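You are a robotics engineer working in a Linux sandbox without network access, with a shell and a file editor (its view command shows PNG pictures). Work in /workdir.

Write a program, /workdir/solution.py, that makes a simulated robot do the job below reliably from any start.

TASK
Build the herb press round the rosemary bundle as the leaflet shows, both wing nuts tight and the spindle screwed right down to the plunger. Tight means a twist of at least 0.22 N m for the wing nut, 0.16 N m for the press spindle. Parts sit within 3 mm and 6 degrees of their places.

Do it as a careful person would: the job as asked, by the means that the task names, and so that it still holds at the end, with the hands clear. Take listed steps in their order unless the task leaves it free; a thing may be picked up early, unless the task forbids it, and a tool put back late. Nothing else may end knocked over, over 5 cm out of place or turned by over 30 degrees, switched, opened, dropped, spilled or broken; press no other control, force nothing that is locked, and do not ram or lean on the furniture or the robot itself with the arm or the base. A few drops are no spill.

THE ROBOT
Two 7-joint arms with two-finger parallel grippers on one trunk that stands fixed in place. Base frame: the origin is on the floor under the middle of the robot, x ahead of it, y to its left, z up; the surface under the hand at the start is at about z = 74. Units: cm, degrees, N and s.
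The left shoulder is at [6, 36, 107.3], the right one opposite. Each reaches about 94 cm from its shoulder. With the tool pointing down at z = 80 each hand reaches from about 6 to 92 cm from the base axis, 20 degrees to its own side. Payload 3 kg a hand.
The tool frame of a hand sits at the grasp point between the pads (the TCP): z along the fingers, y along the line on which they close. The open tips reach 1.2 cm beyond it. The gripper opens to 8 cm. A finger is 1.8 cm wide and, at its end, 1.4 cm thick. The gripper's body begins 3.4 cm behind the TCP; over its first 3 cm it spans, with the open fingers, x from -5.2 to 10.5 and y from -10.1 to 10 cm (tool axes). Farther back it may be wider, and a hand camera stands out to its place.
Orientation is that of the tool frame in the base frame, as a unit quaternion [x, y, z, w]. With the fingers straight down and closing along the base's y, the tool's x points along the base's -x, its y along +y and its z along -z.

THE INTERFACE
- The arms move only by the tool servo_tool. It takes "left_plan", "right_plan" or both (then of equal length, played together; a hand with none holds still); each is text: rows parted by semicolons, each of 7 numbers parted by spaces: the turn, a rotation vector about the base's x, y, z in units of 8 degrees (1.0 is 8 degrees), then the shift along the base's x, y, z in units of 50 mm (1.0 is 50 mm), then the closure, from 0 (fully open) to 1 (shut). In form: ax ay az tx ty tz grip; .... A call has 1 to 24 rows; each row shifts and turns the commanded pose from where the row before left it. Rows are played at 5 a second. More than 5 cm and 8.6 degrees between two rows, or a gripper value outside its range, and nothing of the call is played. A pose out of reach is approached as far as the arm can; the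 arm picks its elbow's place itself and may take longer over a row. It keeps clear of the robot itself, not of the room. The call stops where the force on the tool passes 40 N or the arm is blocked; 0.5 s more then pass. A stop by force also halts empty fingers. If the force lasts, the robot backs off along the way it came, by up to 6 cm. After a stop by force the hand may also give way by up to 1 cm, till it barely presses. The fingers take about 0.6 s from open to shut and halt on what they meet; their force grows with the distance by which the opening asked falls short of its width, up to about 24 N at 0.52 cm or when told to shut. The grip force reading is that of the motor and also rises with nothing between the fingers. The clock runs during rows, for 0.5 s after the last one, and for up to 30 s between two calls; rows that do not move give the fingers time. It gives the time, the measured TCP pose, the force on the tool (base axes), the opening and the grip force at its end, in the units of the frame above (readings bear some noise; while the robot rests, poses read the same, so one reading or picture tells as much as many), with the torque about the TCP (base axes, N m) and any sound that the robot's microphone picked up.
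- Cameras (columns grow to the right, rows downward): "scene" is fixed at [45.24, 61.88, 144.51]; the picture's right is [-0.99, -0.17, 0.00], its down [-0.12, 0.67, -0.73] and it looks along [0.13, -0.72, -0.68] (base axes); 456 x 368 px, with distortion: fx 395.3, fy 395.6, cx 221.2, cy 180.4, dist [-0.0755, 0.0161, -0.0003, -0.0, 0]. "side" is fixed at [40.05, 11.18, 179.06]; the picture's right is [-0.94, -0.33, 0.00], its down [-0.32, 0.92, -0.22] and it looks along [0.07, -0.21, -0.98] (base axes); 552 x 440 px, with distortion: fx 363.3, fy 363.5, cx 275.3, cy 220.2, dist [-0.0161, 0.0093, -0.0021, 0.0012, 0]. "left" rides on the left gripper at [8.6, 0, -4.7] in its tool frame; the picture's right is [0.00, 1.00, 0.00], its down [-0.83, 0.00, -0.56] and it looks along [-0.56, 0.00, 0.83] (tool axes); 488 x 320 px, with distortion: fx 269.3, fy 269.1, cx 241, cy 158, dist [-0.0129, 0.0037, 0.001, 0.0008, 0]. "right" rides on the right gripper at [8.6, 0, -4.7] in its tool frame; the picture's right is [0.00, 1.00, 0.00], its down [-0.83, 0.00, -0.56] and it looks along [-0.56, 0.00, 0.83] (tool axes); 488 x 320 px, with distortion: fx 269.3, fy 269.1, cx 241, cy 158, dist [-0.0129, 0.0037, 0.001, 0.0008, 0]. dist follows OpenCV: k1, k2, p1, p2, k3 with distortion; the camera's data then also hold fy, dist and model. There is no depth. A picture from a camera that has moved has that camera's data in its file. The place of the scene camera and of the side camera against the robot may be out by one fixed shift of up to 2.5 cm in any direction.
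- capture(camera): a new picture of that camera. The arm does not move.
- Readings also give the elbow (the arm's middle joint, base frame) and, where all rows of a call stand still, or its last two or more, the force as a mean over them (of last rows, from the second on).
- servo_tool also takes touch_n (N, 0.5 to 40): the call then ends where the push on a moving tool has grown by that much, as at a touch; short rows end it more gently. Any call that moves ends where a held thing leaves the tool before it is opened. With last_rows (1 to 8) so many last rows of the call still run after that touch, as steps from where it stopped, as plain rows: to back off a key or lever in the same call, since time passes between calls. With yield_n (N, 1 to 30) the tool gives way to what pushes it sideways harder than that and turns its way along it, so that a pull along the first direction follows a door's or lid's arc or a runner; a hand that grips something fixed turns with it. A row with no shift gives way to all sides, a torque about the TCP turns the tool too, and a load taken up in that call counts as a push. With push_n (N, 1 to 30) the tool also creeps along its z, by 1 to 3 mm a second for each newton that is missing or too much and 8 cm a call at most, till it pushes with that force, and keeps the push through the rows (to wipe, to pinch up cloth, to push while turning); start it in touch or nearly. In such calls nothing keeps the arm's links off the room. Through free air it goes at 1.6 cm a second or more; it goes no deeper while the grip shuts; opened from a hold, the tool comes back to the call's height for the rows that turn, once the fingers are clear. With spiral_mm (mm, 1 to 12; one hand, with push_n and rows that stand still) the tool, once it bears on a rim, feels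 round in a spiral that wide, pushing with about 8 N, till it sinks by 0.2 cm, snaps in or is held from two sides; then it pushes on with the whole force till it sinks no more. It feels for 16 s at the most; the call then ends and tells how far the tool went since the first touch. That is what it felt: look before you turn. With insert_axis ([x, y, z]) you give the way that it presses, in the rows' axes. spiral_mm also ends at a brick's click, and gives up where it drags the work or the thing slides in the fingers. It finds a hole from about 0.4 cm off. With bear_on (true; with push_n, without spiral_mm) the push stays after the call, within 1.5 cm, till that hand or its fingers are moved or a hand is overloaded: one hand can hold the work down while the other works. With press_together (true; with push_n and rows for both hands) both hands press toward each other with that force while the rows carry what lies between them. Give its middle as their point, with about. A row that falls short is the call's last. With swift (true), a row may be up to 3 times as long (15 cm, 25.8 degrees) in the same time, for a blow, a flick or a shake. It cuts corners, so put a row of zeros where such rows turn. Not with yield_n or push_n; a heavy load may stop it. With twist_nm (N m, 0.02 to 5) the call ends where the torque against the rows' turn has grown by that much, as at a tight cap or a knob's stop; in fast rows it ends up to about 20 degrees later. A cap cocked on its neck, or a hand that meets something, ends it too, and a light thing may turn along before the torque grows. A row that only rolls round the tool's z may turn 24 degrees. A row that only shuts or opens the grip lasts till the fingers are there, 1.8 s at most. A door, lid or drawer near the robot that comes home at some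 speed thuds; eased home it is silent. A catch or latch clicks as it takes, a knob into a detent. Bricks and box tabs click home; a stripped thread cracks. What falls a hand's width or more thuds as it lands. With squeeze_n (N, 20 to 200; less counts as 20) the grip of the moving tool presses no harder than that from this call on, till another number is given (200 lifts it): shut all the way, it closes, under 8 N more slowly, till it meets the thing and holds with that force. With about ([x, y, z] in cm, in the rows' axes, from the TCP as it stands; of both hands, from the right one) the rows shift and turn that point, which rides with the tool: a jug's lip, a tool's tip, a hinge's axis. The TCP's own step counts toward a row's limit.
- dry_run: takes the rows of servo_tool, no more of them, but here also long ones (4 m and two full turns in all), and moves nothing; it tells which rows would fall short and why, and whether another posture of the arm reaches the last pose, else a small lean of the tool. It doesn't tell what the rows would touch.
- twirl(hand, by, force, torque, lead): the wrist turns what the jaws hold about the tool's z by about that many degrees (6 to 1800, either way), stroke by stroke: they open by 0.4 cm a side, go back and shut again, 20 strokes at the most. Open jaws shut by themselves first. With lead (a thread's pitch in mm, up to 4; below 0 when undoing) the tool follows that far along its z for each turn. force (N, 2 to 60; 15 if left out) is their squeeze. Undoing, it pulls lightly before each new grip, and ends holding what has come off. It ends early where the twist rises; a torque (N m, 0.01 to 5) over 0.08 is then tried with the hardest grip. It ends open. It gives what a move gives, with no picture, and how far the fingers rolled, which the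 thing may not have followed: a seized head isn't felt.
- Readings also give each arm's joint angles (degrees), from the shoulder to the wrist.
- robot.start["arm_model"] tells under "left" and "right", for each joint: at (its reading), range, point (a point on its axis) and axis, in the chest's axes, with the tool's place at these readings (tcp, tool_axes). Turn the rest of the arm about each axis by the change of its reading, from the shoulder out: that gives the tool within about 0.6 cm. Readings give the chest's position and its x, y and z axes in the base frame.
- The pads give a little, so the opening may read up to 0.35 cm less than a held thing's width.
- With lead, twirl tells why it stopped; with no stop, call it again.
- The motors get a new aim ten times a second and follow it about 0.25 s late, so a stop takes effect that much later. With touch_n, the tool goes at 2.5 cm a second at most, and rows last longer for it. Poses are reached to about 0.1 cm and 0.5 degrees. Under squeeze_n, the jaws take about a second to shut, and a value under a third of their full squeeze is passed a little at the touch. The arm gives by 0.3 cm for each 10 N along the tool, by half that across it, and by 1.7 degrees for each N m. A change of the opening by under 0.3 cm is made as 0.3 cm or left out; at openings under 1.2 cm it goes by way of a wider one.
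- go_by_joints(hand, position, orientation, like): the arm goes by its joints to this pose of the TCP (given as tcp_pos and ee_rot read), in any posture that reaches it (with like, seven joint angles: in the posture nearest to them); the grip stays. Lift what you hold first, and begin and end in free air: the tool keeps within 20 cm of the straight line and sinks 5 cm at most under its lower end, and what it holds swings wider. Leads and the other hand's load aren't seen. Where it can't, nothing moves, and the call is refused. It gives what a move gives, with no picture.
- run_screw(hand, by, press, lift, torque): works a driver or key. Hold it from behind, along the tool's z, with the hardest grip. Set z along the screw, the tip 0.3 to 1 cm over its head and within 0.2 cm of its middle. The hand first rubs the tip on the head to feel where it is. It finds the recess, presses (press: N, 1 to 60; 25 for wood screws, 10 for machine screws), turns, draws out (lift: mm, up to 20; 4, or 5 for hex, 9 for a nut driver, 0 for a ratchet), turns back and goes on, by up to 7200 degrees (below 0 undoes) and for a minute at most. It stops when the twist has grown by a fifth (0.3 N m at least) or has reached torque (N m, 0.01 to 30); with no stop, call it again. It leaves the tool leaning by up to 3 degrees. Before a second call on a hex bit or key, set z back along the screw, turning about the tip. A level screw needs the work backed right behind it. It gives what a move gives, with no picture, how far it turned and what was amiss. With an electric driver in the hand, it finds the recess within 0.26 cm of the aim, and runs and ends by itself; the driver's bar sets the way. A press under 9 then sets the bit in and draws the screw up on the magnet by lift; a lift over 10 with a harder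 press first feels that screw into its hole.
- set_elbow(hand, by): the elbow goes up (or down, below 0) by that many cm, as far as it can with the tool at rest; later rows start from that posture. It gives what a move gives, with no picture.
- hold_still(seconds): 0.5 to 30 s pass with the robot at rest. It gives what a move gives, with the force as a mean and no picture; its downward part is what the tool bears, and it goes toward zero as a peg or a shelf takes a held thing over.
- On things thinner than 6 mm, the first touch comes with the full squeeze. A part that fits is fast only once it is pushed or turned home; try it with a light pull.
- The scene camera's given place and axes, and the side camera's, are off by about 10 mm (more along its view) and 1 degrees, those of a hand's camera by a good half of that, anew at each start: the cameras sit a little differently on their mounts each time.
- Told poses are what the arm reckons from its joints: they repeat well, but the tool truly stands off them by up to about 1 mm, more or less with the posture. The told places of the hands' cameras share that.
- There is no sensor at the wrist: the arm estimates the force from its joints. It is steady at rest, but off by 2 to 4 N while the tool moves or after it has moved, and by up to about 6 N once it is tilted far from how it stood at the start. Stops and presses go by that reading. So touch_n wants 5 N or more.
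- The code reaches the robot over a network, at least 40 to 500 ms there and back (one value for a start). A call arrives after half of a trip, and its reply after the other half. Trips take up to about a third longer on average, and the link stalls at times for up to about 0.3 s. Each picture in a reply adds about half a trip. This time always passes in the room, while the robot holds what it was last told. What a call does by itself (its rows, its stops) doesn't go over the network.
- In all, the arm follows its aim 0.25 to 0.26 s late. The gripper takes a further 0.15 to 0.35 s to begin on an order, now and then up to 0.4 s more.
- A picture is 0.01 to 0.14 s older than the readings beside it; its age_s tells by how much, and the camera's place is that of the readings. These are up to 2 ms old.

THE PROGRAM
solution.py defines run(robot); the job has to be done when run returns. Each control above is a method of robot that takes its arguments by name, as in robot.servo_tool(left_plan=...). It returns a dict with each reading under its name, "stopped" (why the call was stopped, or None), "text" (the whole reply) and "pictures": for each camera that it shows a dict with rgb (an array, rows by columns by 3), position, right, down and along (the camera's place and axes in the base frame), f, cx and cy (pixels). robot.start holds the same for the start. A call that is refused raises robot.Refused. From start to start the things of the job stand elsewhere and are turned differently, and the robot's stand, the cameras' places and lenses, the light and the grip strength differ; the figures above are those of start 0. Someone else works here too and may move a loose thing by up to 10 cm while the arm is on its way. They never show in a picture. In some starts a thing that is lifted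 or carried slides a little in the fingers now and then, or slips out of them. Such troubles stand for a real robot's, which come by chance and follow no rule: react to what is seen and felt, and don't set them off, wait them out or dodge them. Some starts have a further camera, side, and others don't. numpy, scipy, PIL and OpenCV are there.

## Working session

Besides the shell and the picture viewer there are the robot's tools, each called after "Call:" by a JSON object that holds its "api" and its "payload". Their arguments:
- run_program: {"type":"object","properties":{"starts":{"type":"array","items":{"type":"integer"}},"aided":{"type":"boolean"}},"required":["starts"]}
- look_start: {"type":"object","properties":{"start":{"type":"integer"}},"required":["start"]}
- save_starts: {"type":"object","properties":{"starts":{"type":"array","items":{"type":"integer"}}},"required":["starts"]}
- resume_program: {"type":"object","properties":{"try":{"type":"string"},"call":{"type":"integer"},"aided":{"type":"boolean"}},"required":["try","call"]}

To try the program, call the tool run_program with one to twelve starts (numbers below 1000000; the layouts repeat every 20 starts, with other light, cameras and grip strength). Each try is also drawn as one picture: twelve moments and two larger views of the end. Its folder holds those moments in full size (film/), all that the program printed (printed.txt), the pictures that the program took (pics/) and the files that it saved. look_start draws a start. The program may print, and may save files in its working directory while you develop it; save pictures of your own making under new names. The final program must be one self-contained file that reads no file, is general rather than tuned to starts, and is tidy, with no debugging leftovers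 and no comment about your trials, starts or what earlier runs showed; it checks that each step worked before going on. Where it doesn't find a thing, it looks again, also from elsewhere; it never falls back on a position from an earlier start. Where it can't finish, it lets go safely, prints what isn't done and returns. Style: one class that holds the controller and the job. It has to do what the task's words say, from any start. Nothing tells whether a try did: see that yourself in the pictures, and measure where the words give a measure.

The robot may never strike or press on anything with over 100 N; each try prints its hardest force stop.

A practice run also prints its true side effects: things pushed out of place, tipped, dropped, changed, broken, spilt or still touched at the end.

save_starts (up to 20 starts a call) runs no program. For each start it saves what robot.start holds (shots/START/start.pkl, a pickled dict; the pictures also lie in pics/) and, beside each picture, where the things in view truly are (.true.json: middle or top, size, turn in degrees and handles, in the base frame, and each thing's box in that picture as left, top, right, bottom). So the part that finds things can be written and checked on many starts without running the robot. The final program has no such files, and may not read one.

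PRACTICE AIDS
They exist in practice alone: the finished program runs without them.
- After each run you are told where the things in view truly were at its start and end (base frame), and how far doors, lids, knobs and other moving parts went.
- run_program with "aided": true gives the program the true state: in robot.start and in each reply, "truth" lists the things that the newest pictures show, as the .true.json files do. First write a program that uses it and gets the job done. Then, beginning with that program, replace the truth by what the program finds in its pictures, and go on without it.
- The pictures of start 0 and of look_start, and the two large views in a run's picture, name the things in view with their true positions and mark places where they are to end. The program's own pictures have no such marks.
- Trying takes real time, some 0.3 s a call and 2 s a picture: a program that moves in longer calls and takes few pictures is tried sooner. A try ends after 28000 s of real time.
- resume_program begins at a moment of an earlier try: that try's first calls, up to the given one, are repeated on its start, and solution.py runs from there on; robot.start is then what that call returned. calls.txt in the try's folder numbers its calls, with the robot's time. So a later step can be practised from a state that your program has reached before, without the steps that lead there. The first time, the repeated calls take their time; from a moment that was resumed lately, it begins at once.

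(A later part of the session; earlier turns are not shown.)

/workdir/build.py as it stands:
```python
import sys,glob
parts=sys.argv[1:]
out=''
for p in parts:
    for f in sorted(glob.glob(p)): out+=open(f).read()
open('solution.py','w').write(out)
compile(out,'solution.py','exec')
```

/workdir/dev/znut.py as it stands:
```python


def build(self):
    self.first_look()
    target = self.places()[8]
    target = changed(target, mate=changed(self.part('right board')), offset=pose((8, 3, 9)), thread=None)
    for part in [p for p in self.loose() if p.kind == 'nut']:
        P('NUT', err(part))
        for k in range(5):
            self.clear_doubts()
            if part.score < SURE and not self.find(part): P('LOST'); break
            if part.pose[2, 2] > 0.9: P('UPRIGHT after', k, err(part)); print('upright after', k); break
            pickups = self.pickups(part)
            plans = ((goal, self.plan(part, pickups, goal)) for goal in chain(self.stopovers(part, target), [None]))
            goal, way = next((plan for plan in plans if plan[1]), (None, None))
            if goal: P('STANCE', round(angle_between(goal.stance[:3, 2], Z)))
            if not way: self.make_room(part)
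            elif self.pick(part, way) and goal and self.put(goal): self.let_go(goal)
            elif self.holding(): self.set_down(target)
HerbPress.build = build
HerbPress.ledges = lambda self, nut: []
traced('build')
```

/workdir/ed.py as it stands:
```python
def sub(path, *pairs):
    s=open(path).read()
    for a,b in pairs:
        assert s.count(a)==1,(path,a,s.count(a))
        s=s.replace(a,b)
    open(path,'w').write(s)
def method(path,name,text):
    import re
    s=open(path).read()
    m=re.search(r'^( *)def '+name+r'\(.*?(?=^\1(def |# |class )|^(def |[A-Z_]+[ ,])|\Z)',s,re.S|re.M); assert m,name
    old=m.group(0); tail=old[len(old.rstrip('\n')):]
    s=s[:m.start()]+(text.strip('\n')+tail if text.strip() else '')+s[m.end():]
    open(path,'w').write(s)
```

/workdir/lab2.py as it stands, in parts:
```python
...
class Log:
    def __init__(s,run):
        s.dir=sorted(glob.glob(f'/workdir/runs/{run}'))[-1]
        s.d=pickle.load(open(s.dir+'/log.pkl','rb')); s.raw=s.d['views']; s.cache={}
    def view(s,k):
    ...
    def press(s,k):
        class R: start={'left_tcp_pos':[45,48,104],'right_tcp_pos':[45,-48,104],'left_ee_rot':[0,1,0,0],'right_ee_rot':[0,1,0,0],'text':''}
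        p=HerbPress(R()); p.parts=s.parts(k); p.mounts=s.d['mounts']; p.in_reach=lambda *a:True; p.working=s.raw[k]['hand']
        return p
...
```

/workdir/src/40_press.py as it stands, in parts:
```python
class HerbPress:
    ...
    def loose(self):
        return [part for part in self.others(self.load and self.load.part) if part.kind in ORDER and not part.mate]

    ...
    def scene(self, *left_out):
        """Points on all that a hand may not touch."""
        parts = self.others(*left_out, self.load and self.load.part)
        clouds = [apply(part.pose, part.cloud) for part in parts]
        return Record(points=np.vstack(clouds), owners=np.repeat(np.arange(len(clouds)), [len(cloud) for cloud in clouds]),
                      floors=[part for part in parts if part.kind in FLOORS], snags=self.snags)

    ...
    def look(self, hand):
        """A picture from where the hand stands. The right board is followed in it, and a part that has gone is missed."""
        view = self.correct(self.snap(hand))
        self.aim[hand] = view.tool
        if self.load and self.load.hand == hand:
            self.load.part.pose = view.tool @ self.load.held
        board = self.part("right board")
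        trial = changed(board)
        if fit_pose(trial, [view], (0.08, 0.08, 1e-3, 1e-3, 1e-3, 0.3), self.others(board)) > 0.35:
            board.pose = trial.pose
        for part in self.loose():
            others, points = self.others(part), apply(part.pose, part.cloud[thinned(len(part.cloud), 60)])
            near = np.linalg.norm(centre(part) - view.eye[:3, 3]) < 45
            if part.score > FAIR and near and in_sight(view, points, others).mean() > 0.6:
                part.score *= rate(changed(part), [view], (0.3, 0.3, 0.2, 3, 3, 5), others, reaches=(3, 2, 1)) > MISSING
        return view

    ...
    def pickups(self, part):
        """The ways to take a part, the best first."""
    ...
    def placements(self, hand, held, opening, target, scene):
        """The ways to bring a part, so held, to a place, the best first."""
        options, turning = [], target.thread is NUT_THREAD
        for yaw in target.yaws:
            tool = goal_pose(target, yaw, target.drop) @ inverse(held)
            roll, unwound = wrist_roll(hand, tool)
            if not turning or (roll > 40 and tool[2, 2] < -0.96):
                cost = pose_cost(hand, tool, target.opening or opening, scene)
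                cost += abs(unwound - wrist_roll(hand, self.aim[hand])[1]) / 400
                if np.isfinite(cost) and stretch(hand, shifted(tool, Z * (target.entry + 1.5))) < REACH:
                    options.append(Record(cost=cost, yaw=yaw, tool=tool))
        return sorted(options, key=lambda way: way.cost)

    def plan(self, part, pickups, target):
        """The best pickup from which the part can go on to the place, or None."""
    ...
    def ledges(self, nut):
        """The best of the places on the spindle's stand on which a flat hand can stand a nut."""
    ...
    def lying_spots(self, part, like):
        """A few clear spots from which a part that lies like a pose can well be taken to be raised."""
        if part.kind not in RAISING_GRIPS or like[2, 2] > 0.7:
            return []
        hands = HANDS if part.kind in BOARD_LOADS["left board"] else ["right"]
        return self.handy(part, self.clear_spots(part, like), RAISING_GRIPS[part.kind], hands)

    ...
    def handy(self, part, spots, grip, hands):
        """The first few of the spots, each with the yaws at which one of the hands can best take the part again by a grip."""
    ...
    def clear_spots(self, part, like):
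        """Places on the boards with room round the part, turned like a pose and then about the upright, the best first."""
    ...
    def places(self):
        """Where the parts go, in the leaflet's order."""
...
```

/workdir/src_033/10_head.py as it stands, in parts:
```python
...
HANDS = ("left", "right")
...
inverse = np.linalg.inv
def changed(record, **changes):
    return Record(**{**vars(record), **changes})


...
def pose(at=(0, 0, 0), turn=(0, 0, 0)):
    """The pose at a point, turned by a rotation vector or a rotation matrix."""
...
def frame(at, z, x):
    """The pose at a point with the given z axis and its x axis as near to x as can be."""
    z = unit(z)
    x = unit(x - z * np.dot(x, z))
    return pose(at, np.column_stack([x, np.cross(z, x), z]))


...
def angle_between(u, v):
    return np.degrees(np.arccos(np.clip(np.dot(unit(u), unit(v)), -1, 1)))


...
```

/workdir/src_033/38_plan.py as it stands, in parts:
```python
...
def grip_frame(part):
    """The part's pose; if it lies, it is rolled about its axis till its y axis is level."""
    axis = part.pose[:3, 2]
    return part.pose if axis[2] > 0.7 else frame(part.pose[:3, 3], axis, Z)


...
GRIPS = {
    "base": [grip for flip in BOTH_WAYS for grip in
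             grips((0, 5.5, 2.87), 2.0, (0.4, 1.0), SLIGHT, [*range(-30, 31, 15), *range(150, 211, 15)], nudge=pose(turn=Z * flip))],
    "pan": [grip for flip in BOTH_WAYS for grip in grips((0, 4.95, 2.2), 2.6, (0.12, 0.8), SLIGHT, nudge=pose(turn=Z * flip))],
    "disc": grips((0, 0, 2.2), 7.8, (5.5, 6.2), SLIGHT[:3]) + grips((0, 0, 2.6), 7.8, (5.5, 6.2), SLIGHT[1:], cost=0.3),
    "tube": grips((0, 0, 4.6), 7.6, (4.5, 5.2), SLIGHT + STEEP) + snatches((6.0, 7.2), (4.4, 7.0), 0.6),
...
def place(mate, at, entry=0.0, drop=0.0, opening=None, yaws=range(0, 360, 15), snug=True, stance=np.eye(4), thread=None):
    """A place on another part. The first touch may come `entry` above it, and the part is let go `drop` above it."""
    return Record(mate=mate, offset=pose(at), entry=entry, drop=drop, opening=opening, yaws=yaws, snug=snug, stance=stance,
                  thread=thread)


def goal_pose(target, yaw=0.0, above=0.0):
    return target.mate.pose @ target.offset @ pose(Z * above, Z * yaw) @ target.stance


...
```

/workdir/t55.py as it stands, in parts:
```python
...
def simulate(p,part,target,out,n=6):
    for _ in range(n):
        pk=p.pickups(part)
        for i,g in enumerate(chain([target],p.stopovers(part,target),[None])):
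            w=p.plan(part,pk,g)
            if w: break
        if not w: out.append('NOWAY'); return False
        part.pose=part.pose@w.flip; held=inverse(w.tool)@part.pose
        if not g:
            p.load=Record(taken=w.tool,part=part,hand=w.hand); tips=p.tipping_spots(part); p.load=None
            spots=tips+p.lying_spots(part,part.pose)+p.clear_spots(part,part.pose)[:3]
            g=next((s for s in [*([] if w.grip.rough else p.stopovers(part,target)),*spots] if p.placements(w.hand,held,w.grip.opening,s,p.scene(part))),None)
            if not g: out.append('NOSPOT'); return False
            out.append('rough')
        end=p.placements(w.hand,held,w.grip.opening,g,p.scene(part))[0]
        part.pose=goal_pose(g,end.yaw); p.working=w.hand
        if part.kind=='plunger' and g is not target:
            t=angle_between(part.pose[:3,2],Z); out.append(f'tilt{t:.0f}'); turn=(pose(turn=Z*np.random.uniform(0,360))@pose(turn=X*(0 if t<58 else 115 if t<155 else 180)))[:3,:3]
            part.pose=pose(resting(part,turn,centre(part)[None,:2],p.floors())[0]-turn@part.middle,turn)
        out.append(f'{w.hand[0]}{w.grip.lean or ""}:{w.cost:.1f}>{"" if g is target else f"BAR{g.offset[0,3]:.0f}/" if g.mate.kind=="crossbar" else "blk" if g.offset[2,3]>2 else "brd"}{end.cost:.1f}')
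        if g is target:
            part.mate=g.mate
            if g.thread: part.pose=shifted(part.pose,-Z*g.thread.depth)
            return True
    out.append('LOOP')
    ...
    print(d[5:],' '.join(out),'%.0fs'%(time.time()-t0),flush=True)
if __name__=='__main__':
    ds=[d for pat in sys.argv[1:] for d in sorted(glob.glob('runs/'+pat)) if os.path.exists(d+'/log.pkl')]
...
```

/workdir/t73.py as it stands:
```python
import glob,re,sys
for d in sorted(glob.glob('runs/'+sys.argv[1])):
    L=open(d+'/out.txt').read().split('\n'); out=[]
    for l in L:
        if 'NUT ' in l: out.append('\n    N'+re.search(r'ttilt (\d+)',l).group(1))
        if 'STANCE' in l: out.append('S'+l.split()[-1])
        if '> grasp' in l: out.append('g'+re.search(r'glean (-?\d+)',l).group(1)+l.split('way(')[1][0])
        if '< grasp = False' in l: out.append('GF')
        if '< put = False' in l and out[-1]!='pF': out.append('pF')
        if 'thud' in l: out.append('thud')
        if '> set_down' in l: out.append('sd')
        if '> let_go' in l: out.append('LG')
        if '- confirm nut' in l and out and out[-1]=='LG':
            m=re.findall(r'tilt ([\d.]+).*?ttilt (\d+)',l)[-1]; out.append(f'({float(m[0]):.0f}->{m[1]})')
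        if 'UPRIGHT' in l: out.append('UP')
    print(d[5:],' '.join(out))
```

```bash
cd /workdir && cat > e1.py <<'EOF'
from ed import *
P='src/40_press.py'
method(P,'stopovers','''
    def stopovers(self, part, target):
        """Places where a part can be put to be taken anew: upright, or lying the right way for being raised.

        A nut is too small for a flat hand to stand it on a board, but it rights itself there from a slight tilt.
        """
        top, axis, like = GRIPS[part.kind][0], part.pose[:3, 2], part.pose
        if part.kind == "spindle":
            yield place(self.part("right board"), (8, 3, 3.0), entry=1.3)
        elif part.kind == "nut" and axis[2] < 0.7:
            like = frame((0, 0, 0), axis * [1, 1, 0], part.pose[:3, 0])
            yield from self.ledges(part)
            for tilt in (22, 29):
                yield from self.clear_spots(part, pose(turn=-Y * tilt) @ inverse(grip_frame(part)) @ part.pose)[:4]
        elif part.kind != "sleeve":
            hands = [hand for hand in HANDS if self.placements(hand, inverse(top.tool), top.opening, target, self.scene(part))]
            upright = frame((0, 0, 0), Z, part.pose[:3, 0 if abs(part.pose[2, 0]) < 0.7 else 1])
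            yield from self.handy(part, self.clear_spots(part, upright), top, hands or HANDS)
        yield from self.lying_spots(part, like)
''')
EOF
python e1.py && cat > t74.py <<'EOF'
from lab2 import *
from multiprocessing import Pool
def one(d):
    L=Log(os.path.basename(d)); out=[]
    p=L.press(16); p.ledges=lambda nut:[]
    T=changed(p.places()[8], mate=changed(p.part('right board')), offset=pose((8, 3, 9)), thread=None)
    for part in [q for q in p.loose() if q.kind=='nut']:
        out.append('|')
        for _ in range(4):
            if part.pose[2,2]>0.8: out.append('UP'); break
            pk=p.pickups(part)
            for g in chain(p.stopovers(part,T),[None]):
                w=p.plan(part,pk,g)
                if w: break
            if not w: out.append('NOWAY'); break
            held=inverse(w.tool)@part.pose
            if not g:
                g=next((s for s in p.lying_spots(part,part.pose)+p.clear_spots(part,part.pose)[:3] if p.placements(w.hand,held,w.grip.opening,s,p.scene(part))),None)
                out.append('rough')
                if not g: break
            end=p.placements(w.hand,held,w.grip.opening,g,p.scene(part))[0]
            part.pose=goal_pose(g,end.yaw); p.working=w.hand
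            out.append(f'{w.hand[0]}{w.grip.lean}:{w.cost:.1f}>S{angle_between(part.pose[:3,2],Z):.0f}:{end.cost:.1f}')
    print(d[5:],' '.join(out),flush=True)
if __name__=='__main__':
    ds=[d for pat in sys.argv[1:] for d in sorted(glob.glob('runs/'+pat)) if os.path.exists(d+'/log.pkl')]
    with Pool(2) as P: P.map(one,ds,1)
EOF
time python t74.py '034_*'
```

```text
034_start341 | l70:7.5>S22:4.8 UP | r70:10.5>S22:3.9 UP
034_start340 | rough r90:14.0>S89:0.3 r70:3.0>S22:2.9 UP | r70:3.8>S22:1.3 UP
034_start342 | r70:2.8>S22:1.2 UP | rough r90:10.8>S90:0.5 r70:3.1>S22:2.4 UP
034_start343 | rough r90:8.0>S91:0.4 r70:2.5>S22:1.1 UP | l70:4.8>S22:1.6 UP
034_start345 | r70:2.5>S22:1.3 UP | UP
034_start346 | r70:3.9>S22:0.2 UP | UP
034_start344 | rough r-90:9.8>S88:1.0 r70:3.1>S22:2.2 UP | r106:3.8>S90:0.2 r70:2.3>S22:0.2 UP
034_start347 | r-90:3.1>S90:2.8 l70:9.1>S22:4.8 UP | r70:3.6>S22:2.2 UP
034_start348 | r70:6.7>S22:0.9 UP | r70:4.0>S22:0.2 UP
034_start350 | NOWAY | NOWAY
034_start349 | rough r90:6.7>S90:0.0 l70:7.2>S22:2.6 UP | rough r90:9.1>S89:0.0 r70:2.7>S22:1.3 UP
034_start351 | r-90:3.4>S90:0.6 l70:10.9>S22:2.9 UP | r-90:2.3>S90:1.3 r70:2.5>S22:0.9 UP
real	0m25.482s
user	0m47.702s
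sys	0m0.846s
```

```bash
cd /workdir && cat > e1.py <<'EOF'
from ed import *
P='src/40_press.py'
sub(P,('''            for tilt in (22, 29):
                yield from self.clear_spots(part, pose(turn=-Y * tilt) @ inverse(grip_frame(part)) @ part.pose)[:4]
''','''            for tilt in (22, 29):
                spots = self.clear_spots(part, pose(turn=-Y * tilt) @ inverse(grip_frame(part)) @ part.pose)
                yield from (changed(spot, hands=["right"]) for spot in spots[:4])
'''),
('''        for yaw in target.yaws:
            tool = goal_pose(target, yaw, target.drop) @ inverse(held)
''','''        for yaw in target.yaws if hand in target.hands else ():
            tool = goal_pose(target, yaw, target.drop) @ inverse(held)
'''))
sub('src/38_plan.py',('''stance=stance,
                  thread=thread)''','''stance=stance,
                  thread=thread, hands=HANDS)'''))
EOF
python e1.py && python t74.py '034_*' && python t55.py '032_start305' '032_start315'
```

```text
034_start341 | r70:2.9>S22:4.5 UP | r70:10.2>S22:3.9 UP
034_start340 | rough r90:14.0>S89:0.3 r70:3.0>S22:2.9 UP | r70:3.8>S22:1.3 UP
034_start342 | r70:2.8>S22:1.2 UP | rough r90:10.8>S90:0.5 r70:3.1>S22:2.4 UP
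034_start343 | rough r90:8.0>S91:0.4 r70:2.5>S22:1.1 UP | r-90:4.2>S90:0.5 r70:3.2>S22:1.1 UP
034_start345 | r70:2.5>S22:1.3 UP | UP
034_start344 | rough r-90:9.8>S88:1.0 r70:3.1>S22:2.2 UP | r106:3.8>S90:0.2 r70:2.3>S22:0.2 UP
034_start346 | r70:3.9>S22:0.2 UP | UP
034_start348 | r70:6.7>S22:0.9 UP | r70:4.0>S22:0.2 UP
034_start347 | r-90:3.1>S90:2.8 r70:2.6>S22:2.6 UP | r70:3.3>S22:2.2 UP
034_start350 | NOWAY | NOWAY
034_start349 | rough r90:6.7>S90:0.0 r70:2.8>S29:2.0 UP | rough r90:8.8>S89:0.0 r70:2.7>S22:1.3 UP
034_start351 | r-90:3.4>S90:0.6 r70:2.5>S22:3.1 UP | r-90:2.0>S90:1.3 r70:2.5>S22:0.9 UP
032_start315 [-7 0] drag 42 0.9 |pan l:0.1>0.4 |dis l:1.2>2.3 |tub l-12:0.7>0.4 |bun l-12:0.5>0.2 |plu l-12:1.4>0.5 |sle r:1.0>0.8 |sle r-12:0.8>0.9 |cro r:1.1>0.1 |nut r70:2.4>blk3.3 r:0.3>0.3 |nut r-90:1.8>brd0.3 r70:3.0>brd0.7 rough r-24:3.2>brd0.0 rough r-12:3.2>brd0.0 rough r-12:3.2>brd0.0 rough r-12:3.2>brd0.0 LOOP |spi r90:4.3>0.8 27s
032_start305 [0 0] |pan l:0.1>0.2 |dis l:0.0>2.2 |tub l:0.1>0.2 |bun l:0.0>0.1 |plu l:0.1>0.3 |sle r:0.6>0.8 |sle r:0.3>0.8 |cro r:0.1>0.3 |nut rough r:2.6>brd0.1 r:0.2>0.3 |nut r70:2.5>brd0.0 rough r24:3.2>brd0.0 rough r24:3.2>brd0.0 rough r24:3.2>brd0.0 rough r24:3.2>brd0.0 rough r24:3.2>brd0.0 LOOP |spi r75:3.1>1.3 33s
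```

```bash
cd /workdir && python - <<'EOF'
from ed import *
sub('t55.py',("        if part.kind=='plunger' and g is not target:","        if part.kind=='nut' and 0.8<part.pose[2,2]<0.99: part.pose=frame(part.pose[:3,3],Z,part.pose[:3,0]); out.append('TILT')\n        if part.kind=='plunger' and g is not target:"))
EOF
python t55.py '032_start305' '032_start315'; python build.py 'src/*.py' dev/log.py dev/znut.py
```

```text
032_start315 [-7 0] drag 42 0.9 |pan l:0.1>0.4 |dis l:1.2>2.3 |tub l-12:0.7>0.4 |bun l-12:0.5>0.2 |plu l-12:1.4>0.5 |sle r:1.0>0.8 |sle r-12:0.8>0.9 |cro r:1.1>0.1 |nut r70:2.4>blk3.3 r:0.3>0.3 |nut r-90:1.8>brd0.3 TILT r70:3.0>brd0.7 r:0.0>2.1 |spi r90:4.3>1.0 20s
032_start305 [0 0] |pan l:0.1>0.2 |dis l:0.0>2.2 |tub l:0.1>0.2 |bun l:0.0>0.1 |plu l:0.1>0.3 |sle r:0.6>0.8 |sle r:0.3>0.8 |cro r:0.1>0.3 |nut rough r:2.6>brd0.1 r:0.2>0.3 |nut TILT r70:2.5>brd0.0 r:0.0>0.3 |spi r75:3.1>0.7 28s
```

Call:
{"api": "run_program", "payload": {"starts": [360,361,363,364,367,368,369,371], "aided": true}}

```text
start 360: the program ran to its end; ended at 344 s after 191 calls; force stops 0; side effects: none; picture: runs/035_start360/film.png
truly, at the start (base frame, cm): press base middle [67.1, -14.5, 81.5], turned 77.0 degrees; drip pan middle [47.1, 20.8, 76.4], turned -82.0 degrees; drain disc middle [72.7, 10.5, 75.8], turned 24.0 degrees; sieve tube middle [60.8, 27.9, 77.8], turned 63.0 degrees; rosemary bundle middle [69.9, 19.7, 77.3], turned 152.0 degrees; red plunger middle [63.9, 8.5, 76.5], turned -78.0 degrees; wooden crossbar middle [49.8, -44.9, 75.7], turned -86.0 degrees; black sleeve middle [67.2, -35.6, 80.3], turned -86.0 degrees; black sleeve middle [67.7, -42.6, 80.3], turned -86.0 degrees; wing nut middle [61.2, -33.8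, 75.6], turned -163.0 degrees; wing nut middle [61.7, -42.4, 75.6], turned 18.0 degrees; press spindle middle [77.1, -46.2, 76.0], turned 22.0 degrees; parts board middle [59.1, 16.7, 74.4], turned -78.0 degrees; parts board middle [60.8, -45.1, 76.1], turned -86.0 degrees
truly, at the end (base frame, cm): press base middle [67.1, -14.5, 81.5], turned 77.0 degrees; drip pan middle [47.1, 20.8, 76.4], turned -82.0 degrees; drain disc middle [72.7, 10.5, 75.8], turned 24.0 degrees; sieve tube middle [60.8, 27.9, 77.8], turned 63.0 degrees; rosemary bundle middle [69.9, 19.7, 77.3], turned 152.0 degrees; red plunger middle [63.9, 8.5, 76.5], turned -78.0 degrees; wooden crossbar middle [48.6, -43.5, 75.7], turned -86.0 degrees; black sleeve middle [66.1, -34.4, 80.3], turned -88.0 degrees; black sleeve middle [66.6, -41.4, 80.3], turned -87.0 degrees; wing nut middle [61.1, -33.1, 75.9], turned 111.0 degrees; wing nut middle [56.5, -45.2, 75.6], turned -81.0 degrees; press spindle middle [76.6, -46.1, 76.0], turned -29.0 degrees; parts board middle [59.7, -43.8, 76.1], turned -86.0 degrees; folded teal t-shirt middle [65.3, 59.6, 76.9], turned -89.0 degrees; folded grey t-shirt middle [67.0, 60.1, 74.9], turned -91.0 degrees
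upright after 1
Not fitted: pan, disc, tube, bundle, plunger, sleeve, sleeve, crossbar, nut, nut, spindle.
t 344.1 real 811 MB 337

start 361: the program ran to its end; ended at 201 s after 103 calls; force stops 0; side effects: none; picture: runs/035_start361/film.png
truly, at the start (base frame, cm): press base middle [58.7, -4.3, 81.5], turned 26.0 degrees; drip pan middle [47.9, 17.8, 76.3], turned -179.0 degrees; drain disc middle [48.4, 32.4, 75.8], turned 139.0 degrees; sieve tube middle [69.6, 33.9, 77.8], turned 16.0 degrees; rosemary bundle middle [70.9, 23.9, 77.3], turned -93.0 degrees; red plunger middle [59.9, 18.6, 76.5], turned 42.0 degrees; wooden crossbar middle [51.7, -36.8, 75.7], turned -96.0 degrees; black sleeve middle [67.5, -26.9, 80.3], turned -91.0 degrees; black sleeve middle [67.3, -33.9, 80.3], turned -91.0 degrees; wing nut middle [58.9, -24.6, 75.6], turned -85.0 degrees; wing nut middle [60.7, -37.1, 75.6], turned -37.0 degrees; press spindle middle [71.1, -41.0, 76.4], turned 0.0 degrees; parts board middle [60.3, -35.7, 76.1], turned -91.0 degrees; parts board middle [58.7, 31.5, 74.4], turned -94.0 degrees; leaflet middle [91.4, 0.3, 87.3], turned -93.0 degrees
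truly, at the end (base frame, cm): press base middle [58.7, -4.3, 81.5], turned 26.0 degrees; drip pan middle [47.9, 17.8, 76.3], turned -179.0 degrees; drain disc middle [48.4, 32.4, 75.8], turned 139.0 degrees; sieve tube middle [69.6, 33.9, 77.8], turned 16.0 degrees; rosemary bundle middle [70.9, 23.9, 77.3], turned -93.0 degrees; red plunger middle [59.9, 18.6, 76.5], turned 42.0 degrees; wooden crossbar middle [51.7, -36.8, 75.7], turned -96.0 degrees; black sleeve middle [67.5, -26.8, 80.3], turned -91.0 degrees; black sleeve middle [67.3, -33.8, 80.3], turned -91.0 degrees; wing nut middle [60.5, -25.3, 75.9], turned 50.0 degrees; wing nut middle [60.7, -33.8, 75.9], turned -176.0 degrees; press spindle middle [71.1, -40.9, 76.4], turned 0.0 degrees; parts board middle [60.3, -35.7, 76.1], turned -91.0 degrees; parts board middle [58.7, 31.5, 74.4], turned -94.0 degrees; folded teal t-shirt middle [65.3, 69.6, 76.9], turned -89.0 degrees; folded grey t-shirt middle [67.0, 70.1, 74.9], turned -91.0 degrees
upright after 1
upright after 1
Not fitted: pan, disc, tube, bundle, plunger, sleeve, sleeve, crossbar, nut, nut, spindle.
t 201.4 real 567 MB 281

start 363: the program ran to its end; ended at 318 s after 174 calls; force stops 0; side effects: none; picture: runs/035_start363/film.png
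truly, at the start (base frame, cm): press base middle [76.7, 2.9, 81.5], turned -10.0 degrees; drip pan middle [59.7, 23.2, 76.4], turned 114.0 degrees; drain disc middle [86.0, 33.1, 75.8], turned 88.0 degrees; sieve tube middle [75.1, 42.2, 77.8], turned 31.0 degrees; rosemary bundle middle [76.0, 29.1, 77.3], turned -55.0 degrees; red plunger middle [75.8, 19.2, 76.5], turned 97.0 degrees; wooden crossbar middle [69.4, -38.9, 75.7], turned -58.0 degrees; black sleeve middle [81.0, -17.8, 80.3], turned -92.0 degrees; black sleeve middle [80.7, -24.8, 80.3], turned -92.0 degrees; wing nut middle [70.1, -13.3, 75.6], turned -171.0 degrees; wing nut middle [72.8, -22.9, 75.6], turned -155.0 degrees; press spindle middle [85.0, -28.8, 76.4], turned 89.0 degrees; parts board middle [73.6, -26.5, 76.1], turned -92.0 degrees; parts board middle [74.7, 31.9, 74.4], turned -96.0 degrees
truly, at the end (base frame, cm): press base middle [76.7, 2.9, 81.5], turned -10.0 degrees; drip pan middle [59.7, 23.2, 76.4], turned 114.0 degrees; drain disc middle [86.0, 33.1, 75.8], turned 88.0 degrees; sieve tube middle [75.1, 42.2, 77.8], turned 31.0 degrees; rosemary bundle middle [76.0, 29.1, 77.3], turned -55.0 degrees; red plunger middle [75.8, 19.2, 76.5], turned 97.0 degrees; wooden crossbar middle [69.8, -37.7, 75.7], turned -58.0 degrees; black sleeve middle [81.7, -16.4, 80.3], turned -93.0 degrees; black sleeve middle [81.3, -23.3, 80.3], turned -93.0 degrees; wing nut middle [66.9, -15.9, 75.9], turned 11.0 degrees; wing nut middle [74.1, -21.2, 75.9], turned 63.0 degrees; press spindle middle [85.6, -27.9, 76.4], turned 82.0 degrees; parts board middle [74.7, 31.9, 74.4], turned -96.0 degrees
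upright after 2
upright after 2
Not fitted: pan, disc, tube, bundle, plunger, sleeve, sleeve, crossbar, nut, nut, spindle.
t 318.2 real 720 MB 329

start 364: the program ran to its end; ended at 643 s after 320 calls; force stops 0; side effects: none; picture: runs/035_start364/film.png
truly, at the start (base frame, cm): press base middle [62.2, -6.2, 81.5], turned 150.0 degrees; drip pan middle [51.2, 19.8, 76.4], turned -177.0 degrees; drain disc middle [57.3, 36.3, 75.8], turned 94.0 degrees; sieve tube middle [75.1, 29.3, 77.8], turned 31.0 degrees; rosemary bundle middle [77.6, 18.3, 77.3], turned 33.0 degrees; red plunger middle [66.4, 12.1, 76.5], turned 166.0 degrees; wooden crossbar middle [50.0, -40.0, 75.6], turned 75.0 degrees; black sleeve middle [73.8, -32.7, 80.3], turned -94.0 degrees; black sleeve middle [73.3, -39.6, 80.3], turned -94.0 degrees; wing nut middle [62.5, -29.5, 75.6], turned 64.0 degrees; wing nut middle [66.9, -43.2, 75.6], turned -151.0 degrees; press spindle middle [72.9, -52.8, 76.2], turned -155.0 degrees; parts board middle [66.2, -41.2, 76.1], turned -94.0 degrees; parts board middle [63.2, 24.9, 74.4], turned -89.0 degrees
truly, at the end (base frame, cm): press base middle [62.2, -6.2, 81.5], turned 150.0 degrees; drip pan middle [51.2, 19.8, 76.4], turned -177.0 degrees; drain disc middle [57.3, 36.3, 75.8], turned 94.0 degrees; sieve tube middle [75.1, 29.3, 77.8], turned 31.0 degrees; rosemary bundle middle [77.6, 18.3, 77.3], turned 33.0 degrees; red plunger middle [66.4, 12.1, 76.5], turned 166.0 degrees; wooden crossbar middle [49.3, -40.5, 75.5], turned 77.0 degrees; black sleeve middle [73.4, -33.6, 80.3], turned -93.0 degrees; black sleeve middle [73.0, -40.6, 80.3], turned -93.0 degrees; wing nut middle [58.7, -32.3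, 75.6], turned 27.0 degrees; wing nut middle [64.0, -37.7, 75.9], turned -176.0 degrees; press spindle middle [72.7, -53.9, 76.2], turned -154.0 degrees; parts board middle [65.8, -42.2, 76.1], turned -93.0 degrees; folded teal t-shirt middle [70.3, 64.6, 76.9], turned -89.0 degrees; parts board middle [63.2, 24.9, 74.4], turned -89.0 degrees; folded grey t-shirt middle [72.0, 65.1, 74.9], turned -91.0 degrees
upright after 4
Not fitted: pan, disc, tube, bundle, plunger, sleeve, sleeve, crossbar, nut, nut, spindle.
t 643.2 real 1318 MB 347

start 367: the program ran to its end; ended at 201 s after 109 calls; force stops 0; side effects: none; picture: runs/035_start367/film.png
truly, at the start (base frame, cm): press base middle [70.0, 1.5, 81.5], turned -156.0 degrees; drip pan middle [57.9, 27.9, 76.4], turned 33.0 degrees; drain disc middle [77.0, 35.9, 75.8], turned 119.0 degrees; sieve tube middle [83.6, 24.0, 77.8], turned 109.0 degrees; rosemary bundle middle [73.5, 24.4, 77.3], turned 87.0 degrees; red plunger middle [74.2, 18.5, 76.5], turned -91.0 degrees; wooden crossbar middle [59.4, -30.6, 75.7], turned 98.0 degrees; black sleeve middle [76.9, -16.3, 80.3], turned -84.0 degrees; black sleeve middle [77.7, -23.2, 80.3], turned -84.0 degrees; wing nut middle [65.5, -12.7, 75.6], turned -63.0 degrees; wing nut middle [68.6, -18.9, 75.6], turned 124.0 degrees; press spindle middle [76.8, -37.0, 76.4], turned 126.0 degrees; parts board middle [71.3, 27.5, 74.4], turned -91.0 degrees; parts board middle [70.9, -25.9, 76.1], turned -84.0 degrees
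truly, at the end (base frame, cm): press base middle [70.0, 1.5, 81.5], turned -156.0 degrees; drip pan middle [57.9, 27.9, 76.4], turned 33.0 degrees; drain disc middle [77.0, 35.9, 75.8], turned 119.0 degrees; sieve tube middle [83.6, 24.0, 77.8], turned 109.0 degrees; rosemary bundle middle [73.5, 24.4, 77.3], turned 87.0 degrees; red plunger middle [74.2, 18.5, 76.5], turned -91.0 degrees; wooden crossbar middle [59.9, -31.7, 75.7], turned 98.0 degrees; black sleeve middle [77.6, -17.5, 80.3], turned -84.0 degrees; black sleeve middle [78.3, -24.5, 80.3], turned -84.0 degrees; wing nut middle [67.3, -11.7, 75.1], turned 26.0 degrees; wing nut middle [68.8, -22.8, 75.9], turned 147.0 degrees; press spindle middle [77.2, -37.8, 76.4], turned 123.0 degrees; parts board middle [71.3, 27.5, 74.4], turned -91.0 degrees; parts board middle [71.6, -27.3, 76.1], turned -84.0 degrees
upright after 2
upright after 1
Not fitted: pan, disc, tube, bundle, plunger, sleeve, sleeve, crossbar, nut, nut, spindle.
t 200.6 real 565 MB 282

start 368: the program ran to its end; ended at 216 s after 115 calls; force stops 0; side effects: none; picture: runs/035_start368/film.png
truly, at the start (base frame, cm): press base middle [62.9, -7.2, 81.5], turned 143.0 degrees; drip pan middle [61.3, 20.4, 76.4], turned 158.0 degrees; drain disc middle [74.8, 29.7, 75.8], turned -2.0 degrees; sieve tube middle [53.6, 35.9, 77.8], turned 94.0 degrees; rosemary bundle middle [71.6, 17.5, 77.3], turned 15.0 degrees; red plunger middle [64.8, 9.4, 76.5], turned -8.0 degrees; wooden crossbar middle [80.1, -42.0, 75.7], turned -69.0 degrees; black sleeve middle [70.8, -30.0, 80.3], turned -84.0 degrees; black sleeve middle [71.6, -36.9, 80.3], turned -84.0 degrees; wing nut middle [51.6, -31.6,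 75.6], turned -86.0 degrees; wing nut middle [61.1, -46.4, 75.6], turned 7.0 degrees; press spindle middle [71.0, -49.5, 76.4], turned 127.0 degrees; parts board middle [64.6, 22.2, 74.4], turned -100.0 degrees; parts board middle [64.9, -39.7, 76.1], turned -84.0 degrees
truly, at the end (base frame, cm): press base middle [62.9, -7.2, 81.5], turned 143.0 degrees; drip pan middle [61.3, 20.4, 76.4], turned 158.0 degrees; drain disc middle [74.8, 29.7, 75.8], turned -2.0 degrees; sieve tube middle [53.6, 35.9, 77.8], turned 94.0 degrees; rosemary bundle middle [71.6, 17.5, 77.3], turned 15.0 degrees; red plunger middle [64.8, 9.4, 76.5], turned -8.0 degrees; wooden crossbar middle [80.1, -42.0, 75.7], turned -69.0 degrees; black sleeve middle [70.8, -30.0, 80.3], turned -84.0 degrees; black sleeve middle [71.6, -36.9, 80.3], turned -84.0 degrees; wing nut middle [52.4, -31.6, 75.9], turned -117.0 degrees; wing nut middle [60.8, -44.6, 75.9], turned -3.0 degrees; press spindle middle [71.0, -49.5, 76.4], turned 127.0 degrees; parts board middle [64.9, -39.7, 76.1], turned -84.0 degrees; folded teal t-shirt middle [70.3, 64.6, 76.9], turned -89.0 degrees; folded grey t-shirt middle [72.0, 65.1, 74.9], turned -91.0 degrees; parts board middle [64.6, 22.2, 74.4], turned -100.0 degrees
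upright after 2
upright after 1
Not fitted: pan, disc, tube, bundle, plunger, sleeve, sleeve, crossbar, nut, nut, spindle.
t 216.3 real 509 MB 273

start 369: the program ran to its end; ended at 400 s after 208 calls; force stops 0; side effects: none; picture: runs/035_start369/film.png
truly, at the start (base frame, cm): press base middle [54.9, -4.1, 81.5], turned -156.0 degrees; drip pan middle [61.8, 15.9, 76.4], turned -178.0 degrees; drain disc middle [71.7, 31.7, 75.8], turned -24.0 degrees; sieve tube middle [66.6, 42.7, 77.5], turned -143.0 degrees; rosemary bundle middle [64.3, 26.7, 77.3], turned -88.0 degrees; red plunger middle [71.5, 22.7, 76.5], turned -168.0 degrees; wooden crossbar middle [50.6, -28.2, 75.7], turned -97.0 degrees; black sleeve middle [68.6, -23.6, 80.3], turned -92.0 degrees; black sleeve middle [68.4, -30.6, 80.3], turned -92.0 degrees; wing nut middle [57.2, -20.4, 75.6], turned 17.0 degrees; wing nut middle [61.9, -36.8, 75.6], turned -136.0 degrees; press spindle middle [68.6, -40.0, 76.4], turned -89.0 degrees; parts board middle [61.3, 27.6, 74.4], turned -88.0 degrees; parts board middle [61.4, -32.5, 76.1], turned -92.0 degrees
truly, at the end (base frame, cm): press base middle [54.9, -4.1, 81.5], turned -156.0 degrees; drip pan middle [61.8, 15.9, 76.4], turned -178.0 degrees; drain disc middle [71.7, 31.7, 75.8], turned -24.0 degrees; sieve tube middle [66.6, 42.7, 77.5], turned -143.0 degrees; rosemary bundle middle [64.3, 26.7, 77.3], turned -88.0 degrees; red plunger middle [71.5, 22.7, 76.5], turned -168.0 degrees; wooden crossbar middle [50.3, -28.6, 75.7], turned -96.0 degrees; black sleeve middle [68.2, -23.8, 80.3], turned -91.0 degrees; black sleeve middle [68.1, -30.8, 80.3], turned -91.0 degrees; wing nut middle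 [58.8, -24.6, 75.9], turned -134.0 degrees; wing nut middle [56.5, -40.7, 75.9], turned -164.0 degrees; press spindle middle [67.0, -40.4, 76.4], turned -153.0 degrees; parts board middle [61.1, -32.7, 76.1], turned -91.0 degrees; parts board middle [61.3, 27.6, 74.4], turned -88.0 degrees; folded teal t-shirt middle [65.3, 69.6, 76.9], turned -89.0 degrees; folded grey t-shirt middle [67.0, 70.1, 74.9], turned -91.0 degrees
upright after 4
upright after 2
Not fitted: pan, disc, tube, bundle, plunger, sleeve, sleeve, crossbar, nut, nut, spindle.
t 400.2 real 902 MB 316

start 371: the program ran to its end; ended at 327 s after 164 calls; force stops 0; side effects: none; picture: runs/035_start371/film.png
truly, at the start (base frame, cm): press base middle [63.8, 2.8, 81.5], turned -89.0 degrees; drip pan middle [45.1, 26.7, 76.4], turned -115.0 degrees; drain disc middle [60.1, 26.6, 75.8], turned -75.0 degrees; sieve tube middle [66.2, 45.3, 77.8], turned 89.0 degrees; rosemary bundle middle [69.1, 28.7, 77.3], turned -15.0 degrees; red plunger middle [72.6, 17.8, 76.2], turned 137.0 degrees; wooden crossbar middle [46.8, -37.0, 75.7], turned 130.0 degrees; black sleeve middle [65.8, -20.6, 80.3], turned -87.0 degrees; black sleeve middle [66.2, -27.6, 80.3], turned -87.0 degrees; wing nut middle [53.6, -23.5, 75.6], turned 167.0 degrees; wing nut middle [59.4, -30.7, 75.6], turned 148.0 degrees; press spindle middle [69.7, -35.3, 76.4], turned 118.0 degrees; parts board middle [59.4, -30.0, 76.1], turned -87.0 degrees; parts board middle [57.7, 32.8, 74.4], turned -92.0 degrees; leaflet middle [90.8, -8.4, 87.3], turned -88.0 degrees
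truly, at the end (base frame, cm): press base middle [63.8, 2.8, 81.5], turned -89.0 degrees; drip pan middle [45.1, 26.7, 76.4], turned -115.0 degrees; drain disc middle [60.1, 26.6, 75.8], turned -75.0 degrees; sieve tube middle [66.2, 45.3, 77.8], turned 89.0 degrees; rosemary bundle middle [69.1, 28.7, 77.3], turned -15.0 degrees; red plunger middle [72.6, 17.8, 76.2], turned 137.0 degrees; wooden crossbar middle [46.9, -37.0, 75.7], turned 130.0 degrees; black sleeve middle [65.9, -20.7, 80.3], turned -87.0 degrees; black sleeve middle [66.3, -27.7, 80.3], turned -87.0 degrees; wing nut middle [54.5, -22.5, 75.9], turned 33.0 degrees; wing nut middle [55.1, -30.9, 75.9], turned 177.0 degrees; press spindle middle [69.7, -35.3, 76.4], turned 118.0 degrees; parts board middle [57.7, 32.8, 74.4], turned -92.0 degrees; parts board middle [59.5, -30.1, 76.1], turned -87.0 degrees; folded teal t-shirt middle [65.4, 74.6, 76.9], turned -89.0 degrees; folded grey t-shirt middle [67.1, 75.1, 74.9], turned -91.0 degrees
upright after 2
upright after 3
Not fitted: pan, disc, tube, bundle, plunger, sleeve, sleeve, crossbar, nut, nut, spindle.
t 326.8 real 811 MB 283
```

```bash
cd /workdir && python t73.py '035_*'; grep -c 'Traceback' runs/035_*/out.txt
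```

```text
035_start360 
    N90 g90r GF g90r sd pF LG (89->90) S90 g106r LG (90->90) S22 g70r S90 g106r LG (90->90) 
    N90 g90r UP
035_start361 
    N90 S29 g70r LG (29->0) UP 
    N90 S22 g70r LG (22->0) UP
035_start363 
    N90 g90r GF S22 g70r LG (22->0) UP 
    N90 S90 g-90r LG (90->90) S22 g70r LG (22->0) UP
035_start364 
    N90 S90 g-90r LG (90->90) S22 g70r thud pF S90 g-106r LG (90->90) S22 g70r pF S90 g-90r pF 
    N90 g-90r sd LG (106->90) g90r sd pF LG (91->90) g90r sd pF LG (89->90) S22 g70r LG (22->0) UP
035_start367 
    N90 S90 g-90r LG (90->90) S22 g70r LG (22->0) UP 
    N82 S22 g70r GF UP
035_start368 
    N90 S22 g70r S22 g70r LG (22->0) UP 
    N90 S22 g70r LG (22->0) UP
035_start369 
    N90 g90r GF g90r sd pF S90 g106r LG (90->90) S29 g70r LG (29->0) UP 
    N90 g90r sd LG (87->90) S29 g90r LG (29->0) UP
035_start371 
    N90 S90 g-90r LG (90->90) S22 g70r LG (22->0) UP 
    N90 S90 g-90r S90 g-90r LG (90->90) S22 g70r LG (22->0) UP
runs/035_start360/out.txt:0
runs/035_start361/out.txt:0
runs/035_start363/out.txt:0
runs/035_start364/out.txt:0
runs/035_start367/out.txt:0
runs/035_start368/out.txt:0
runs/035_start369/out.txt:0
runs/035_start371/out.txt:0
```

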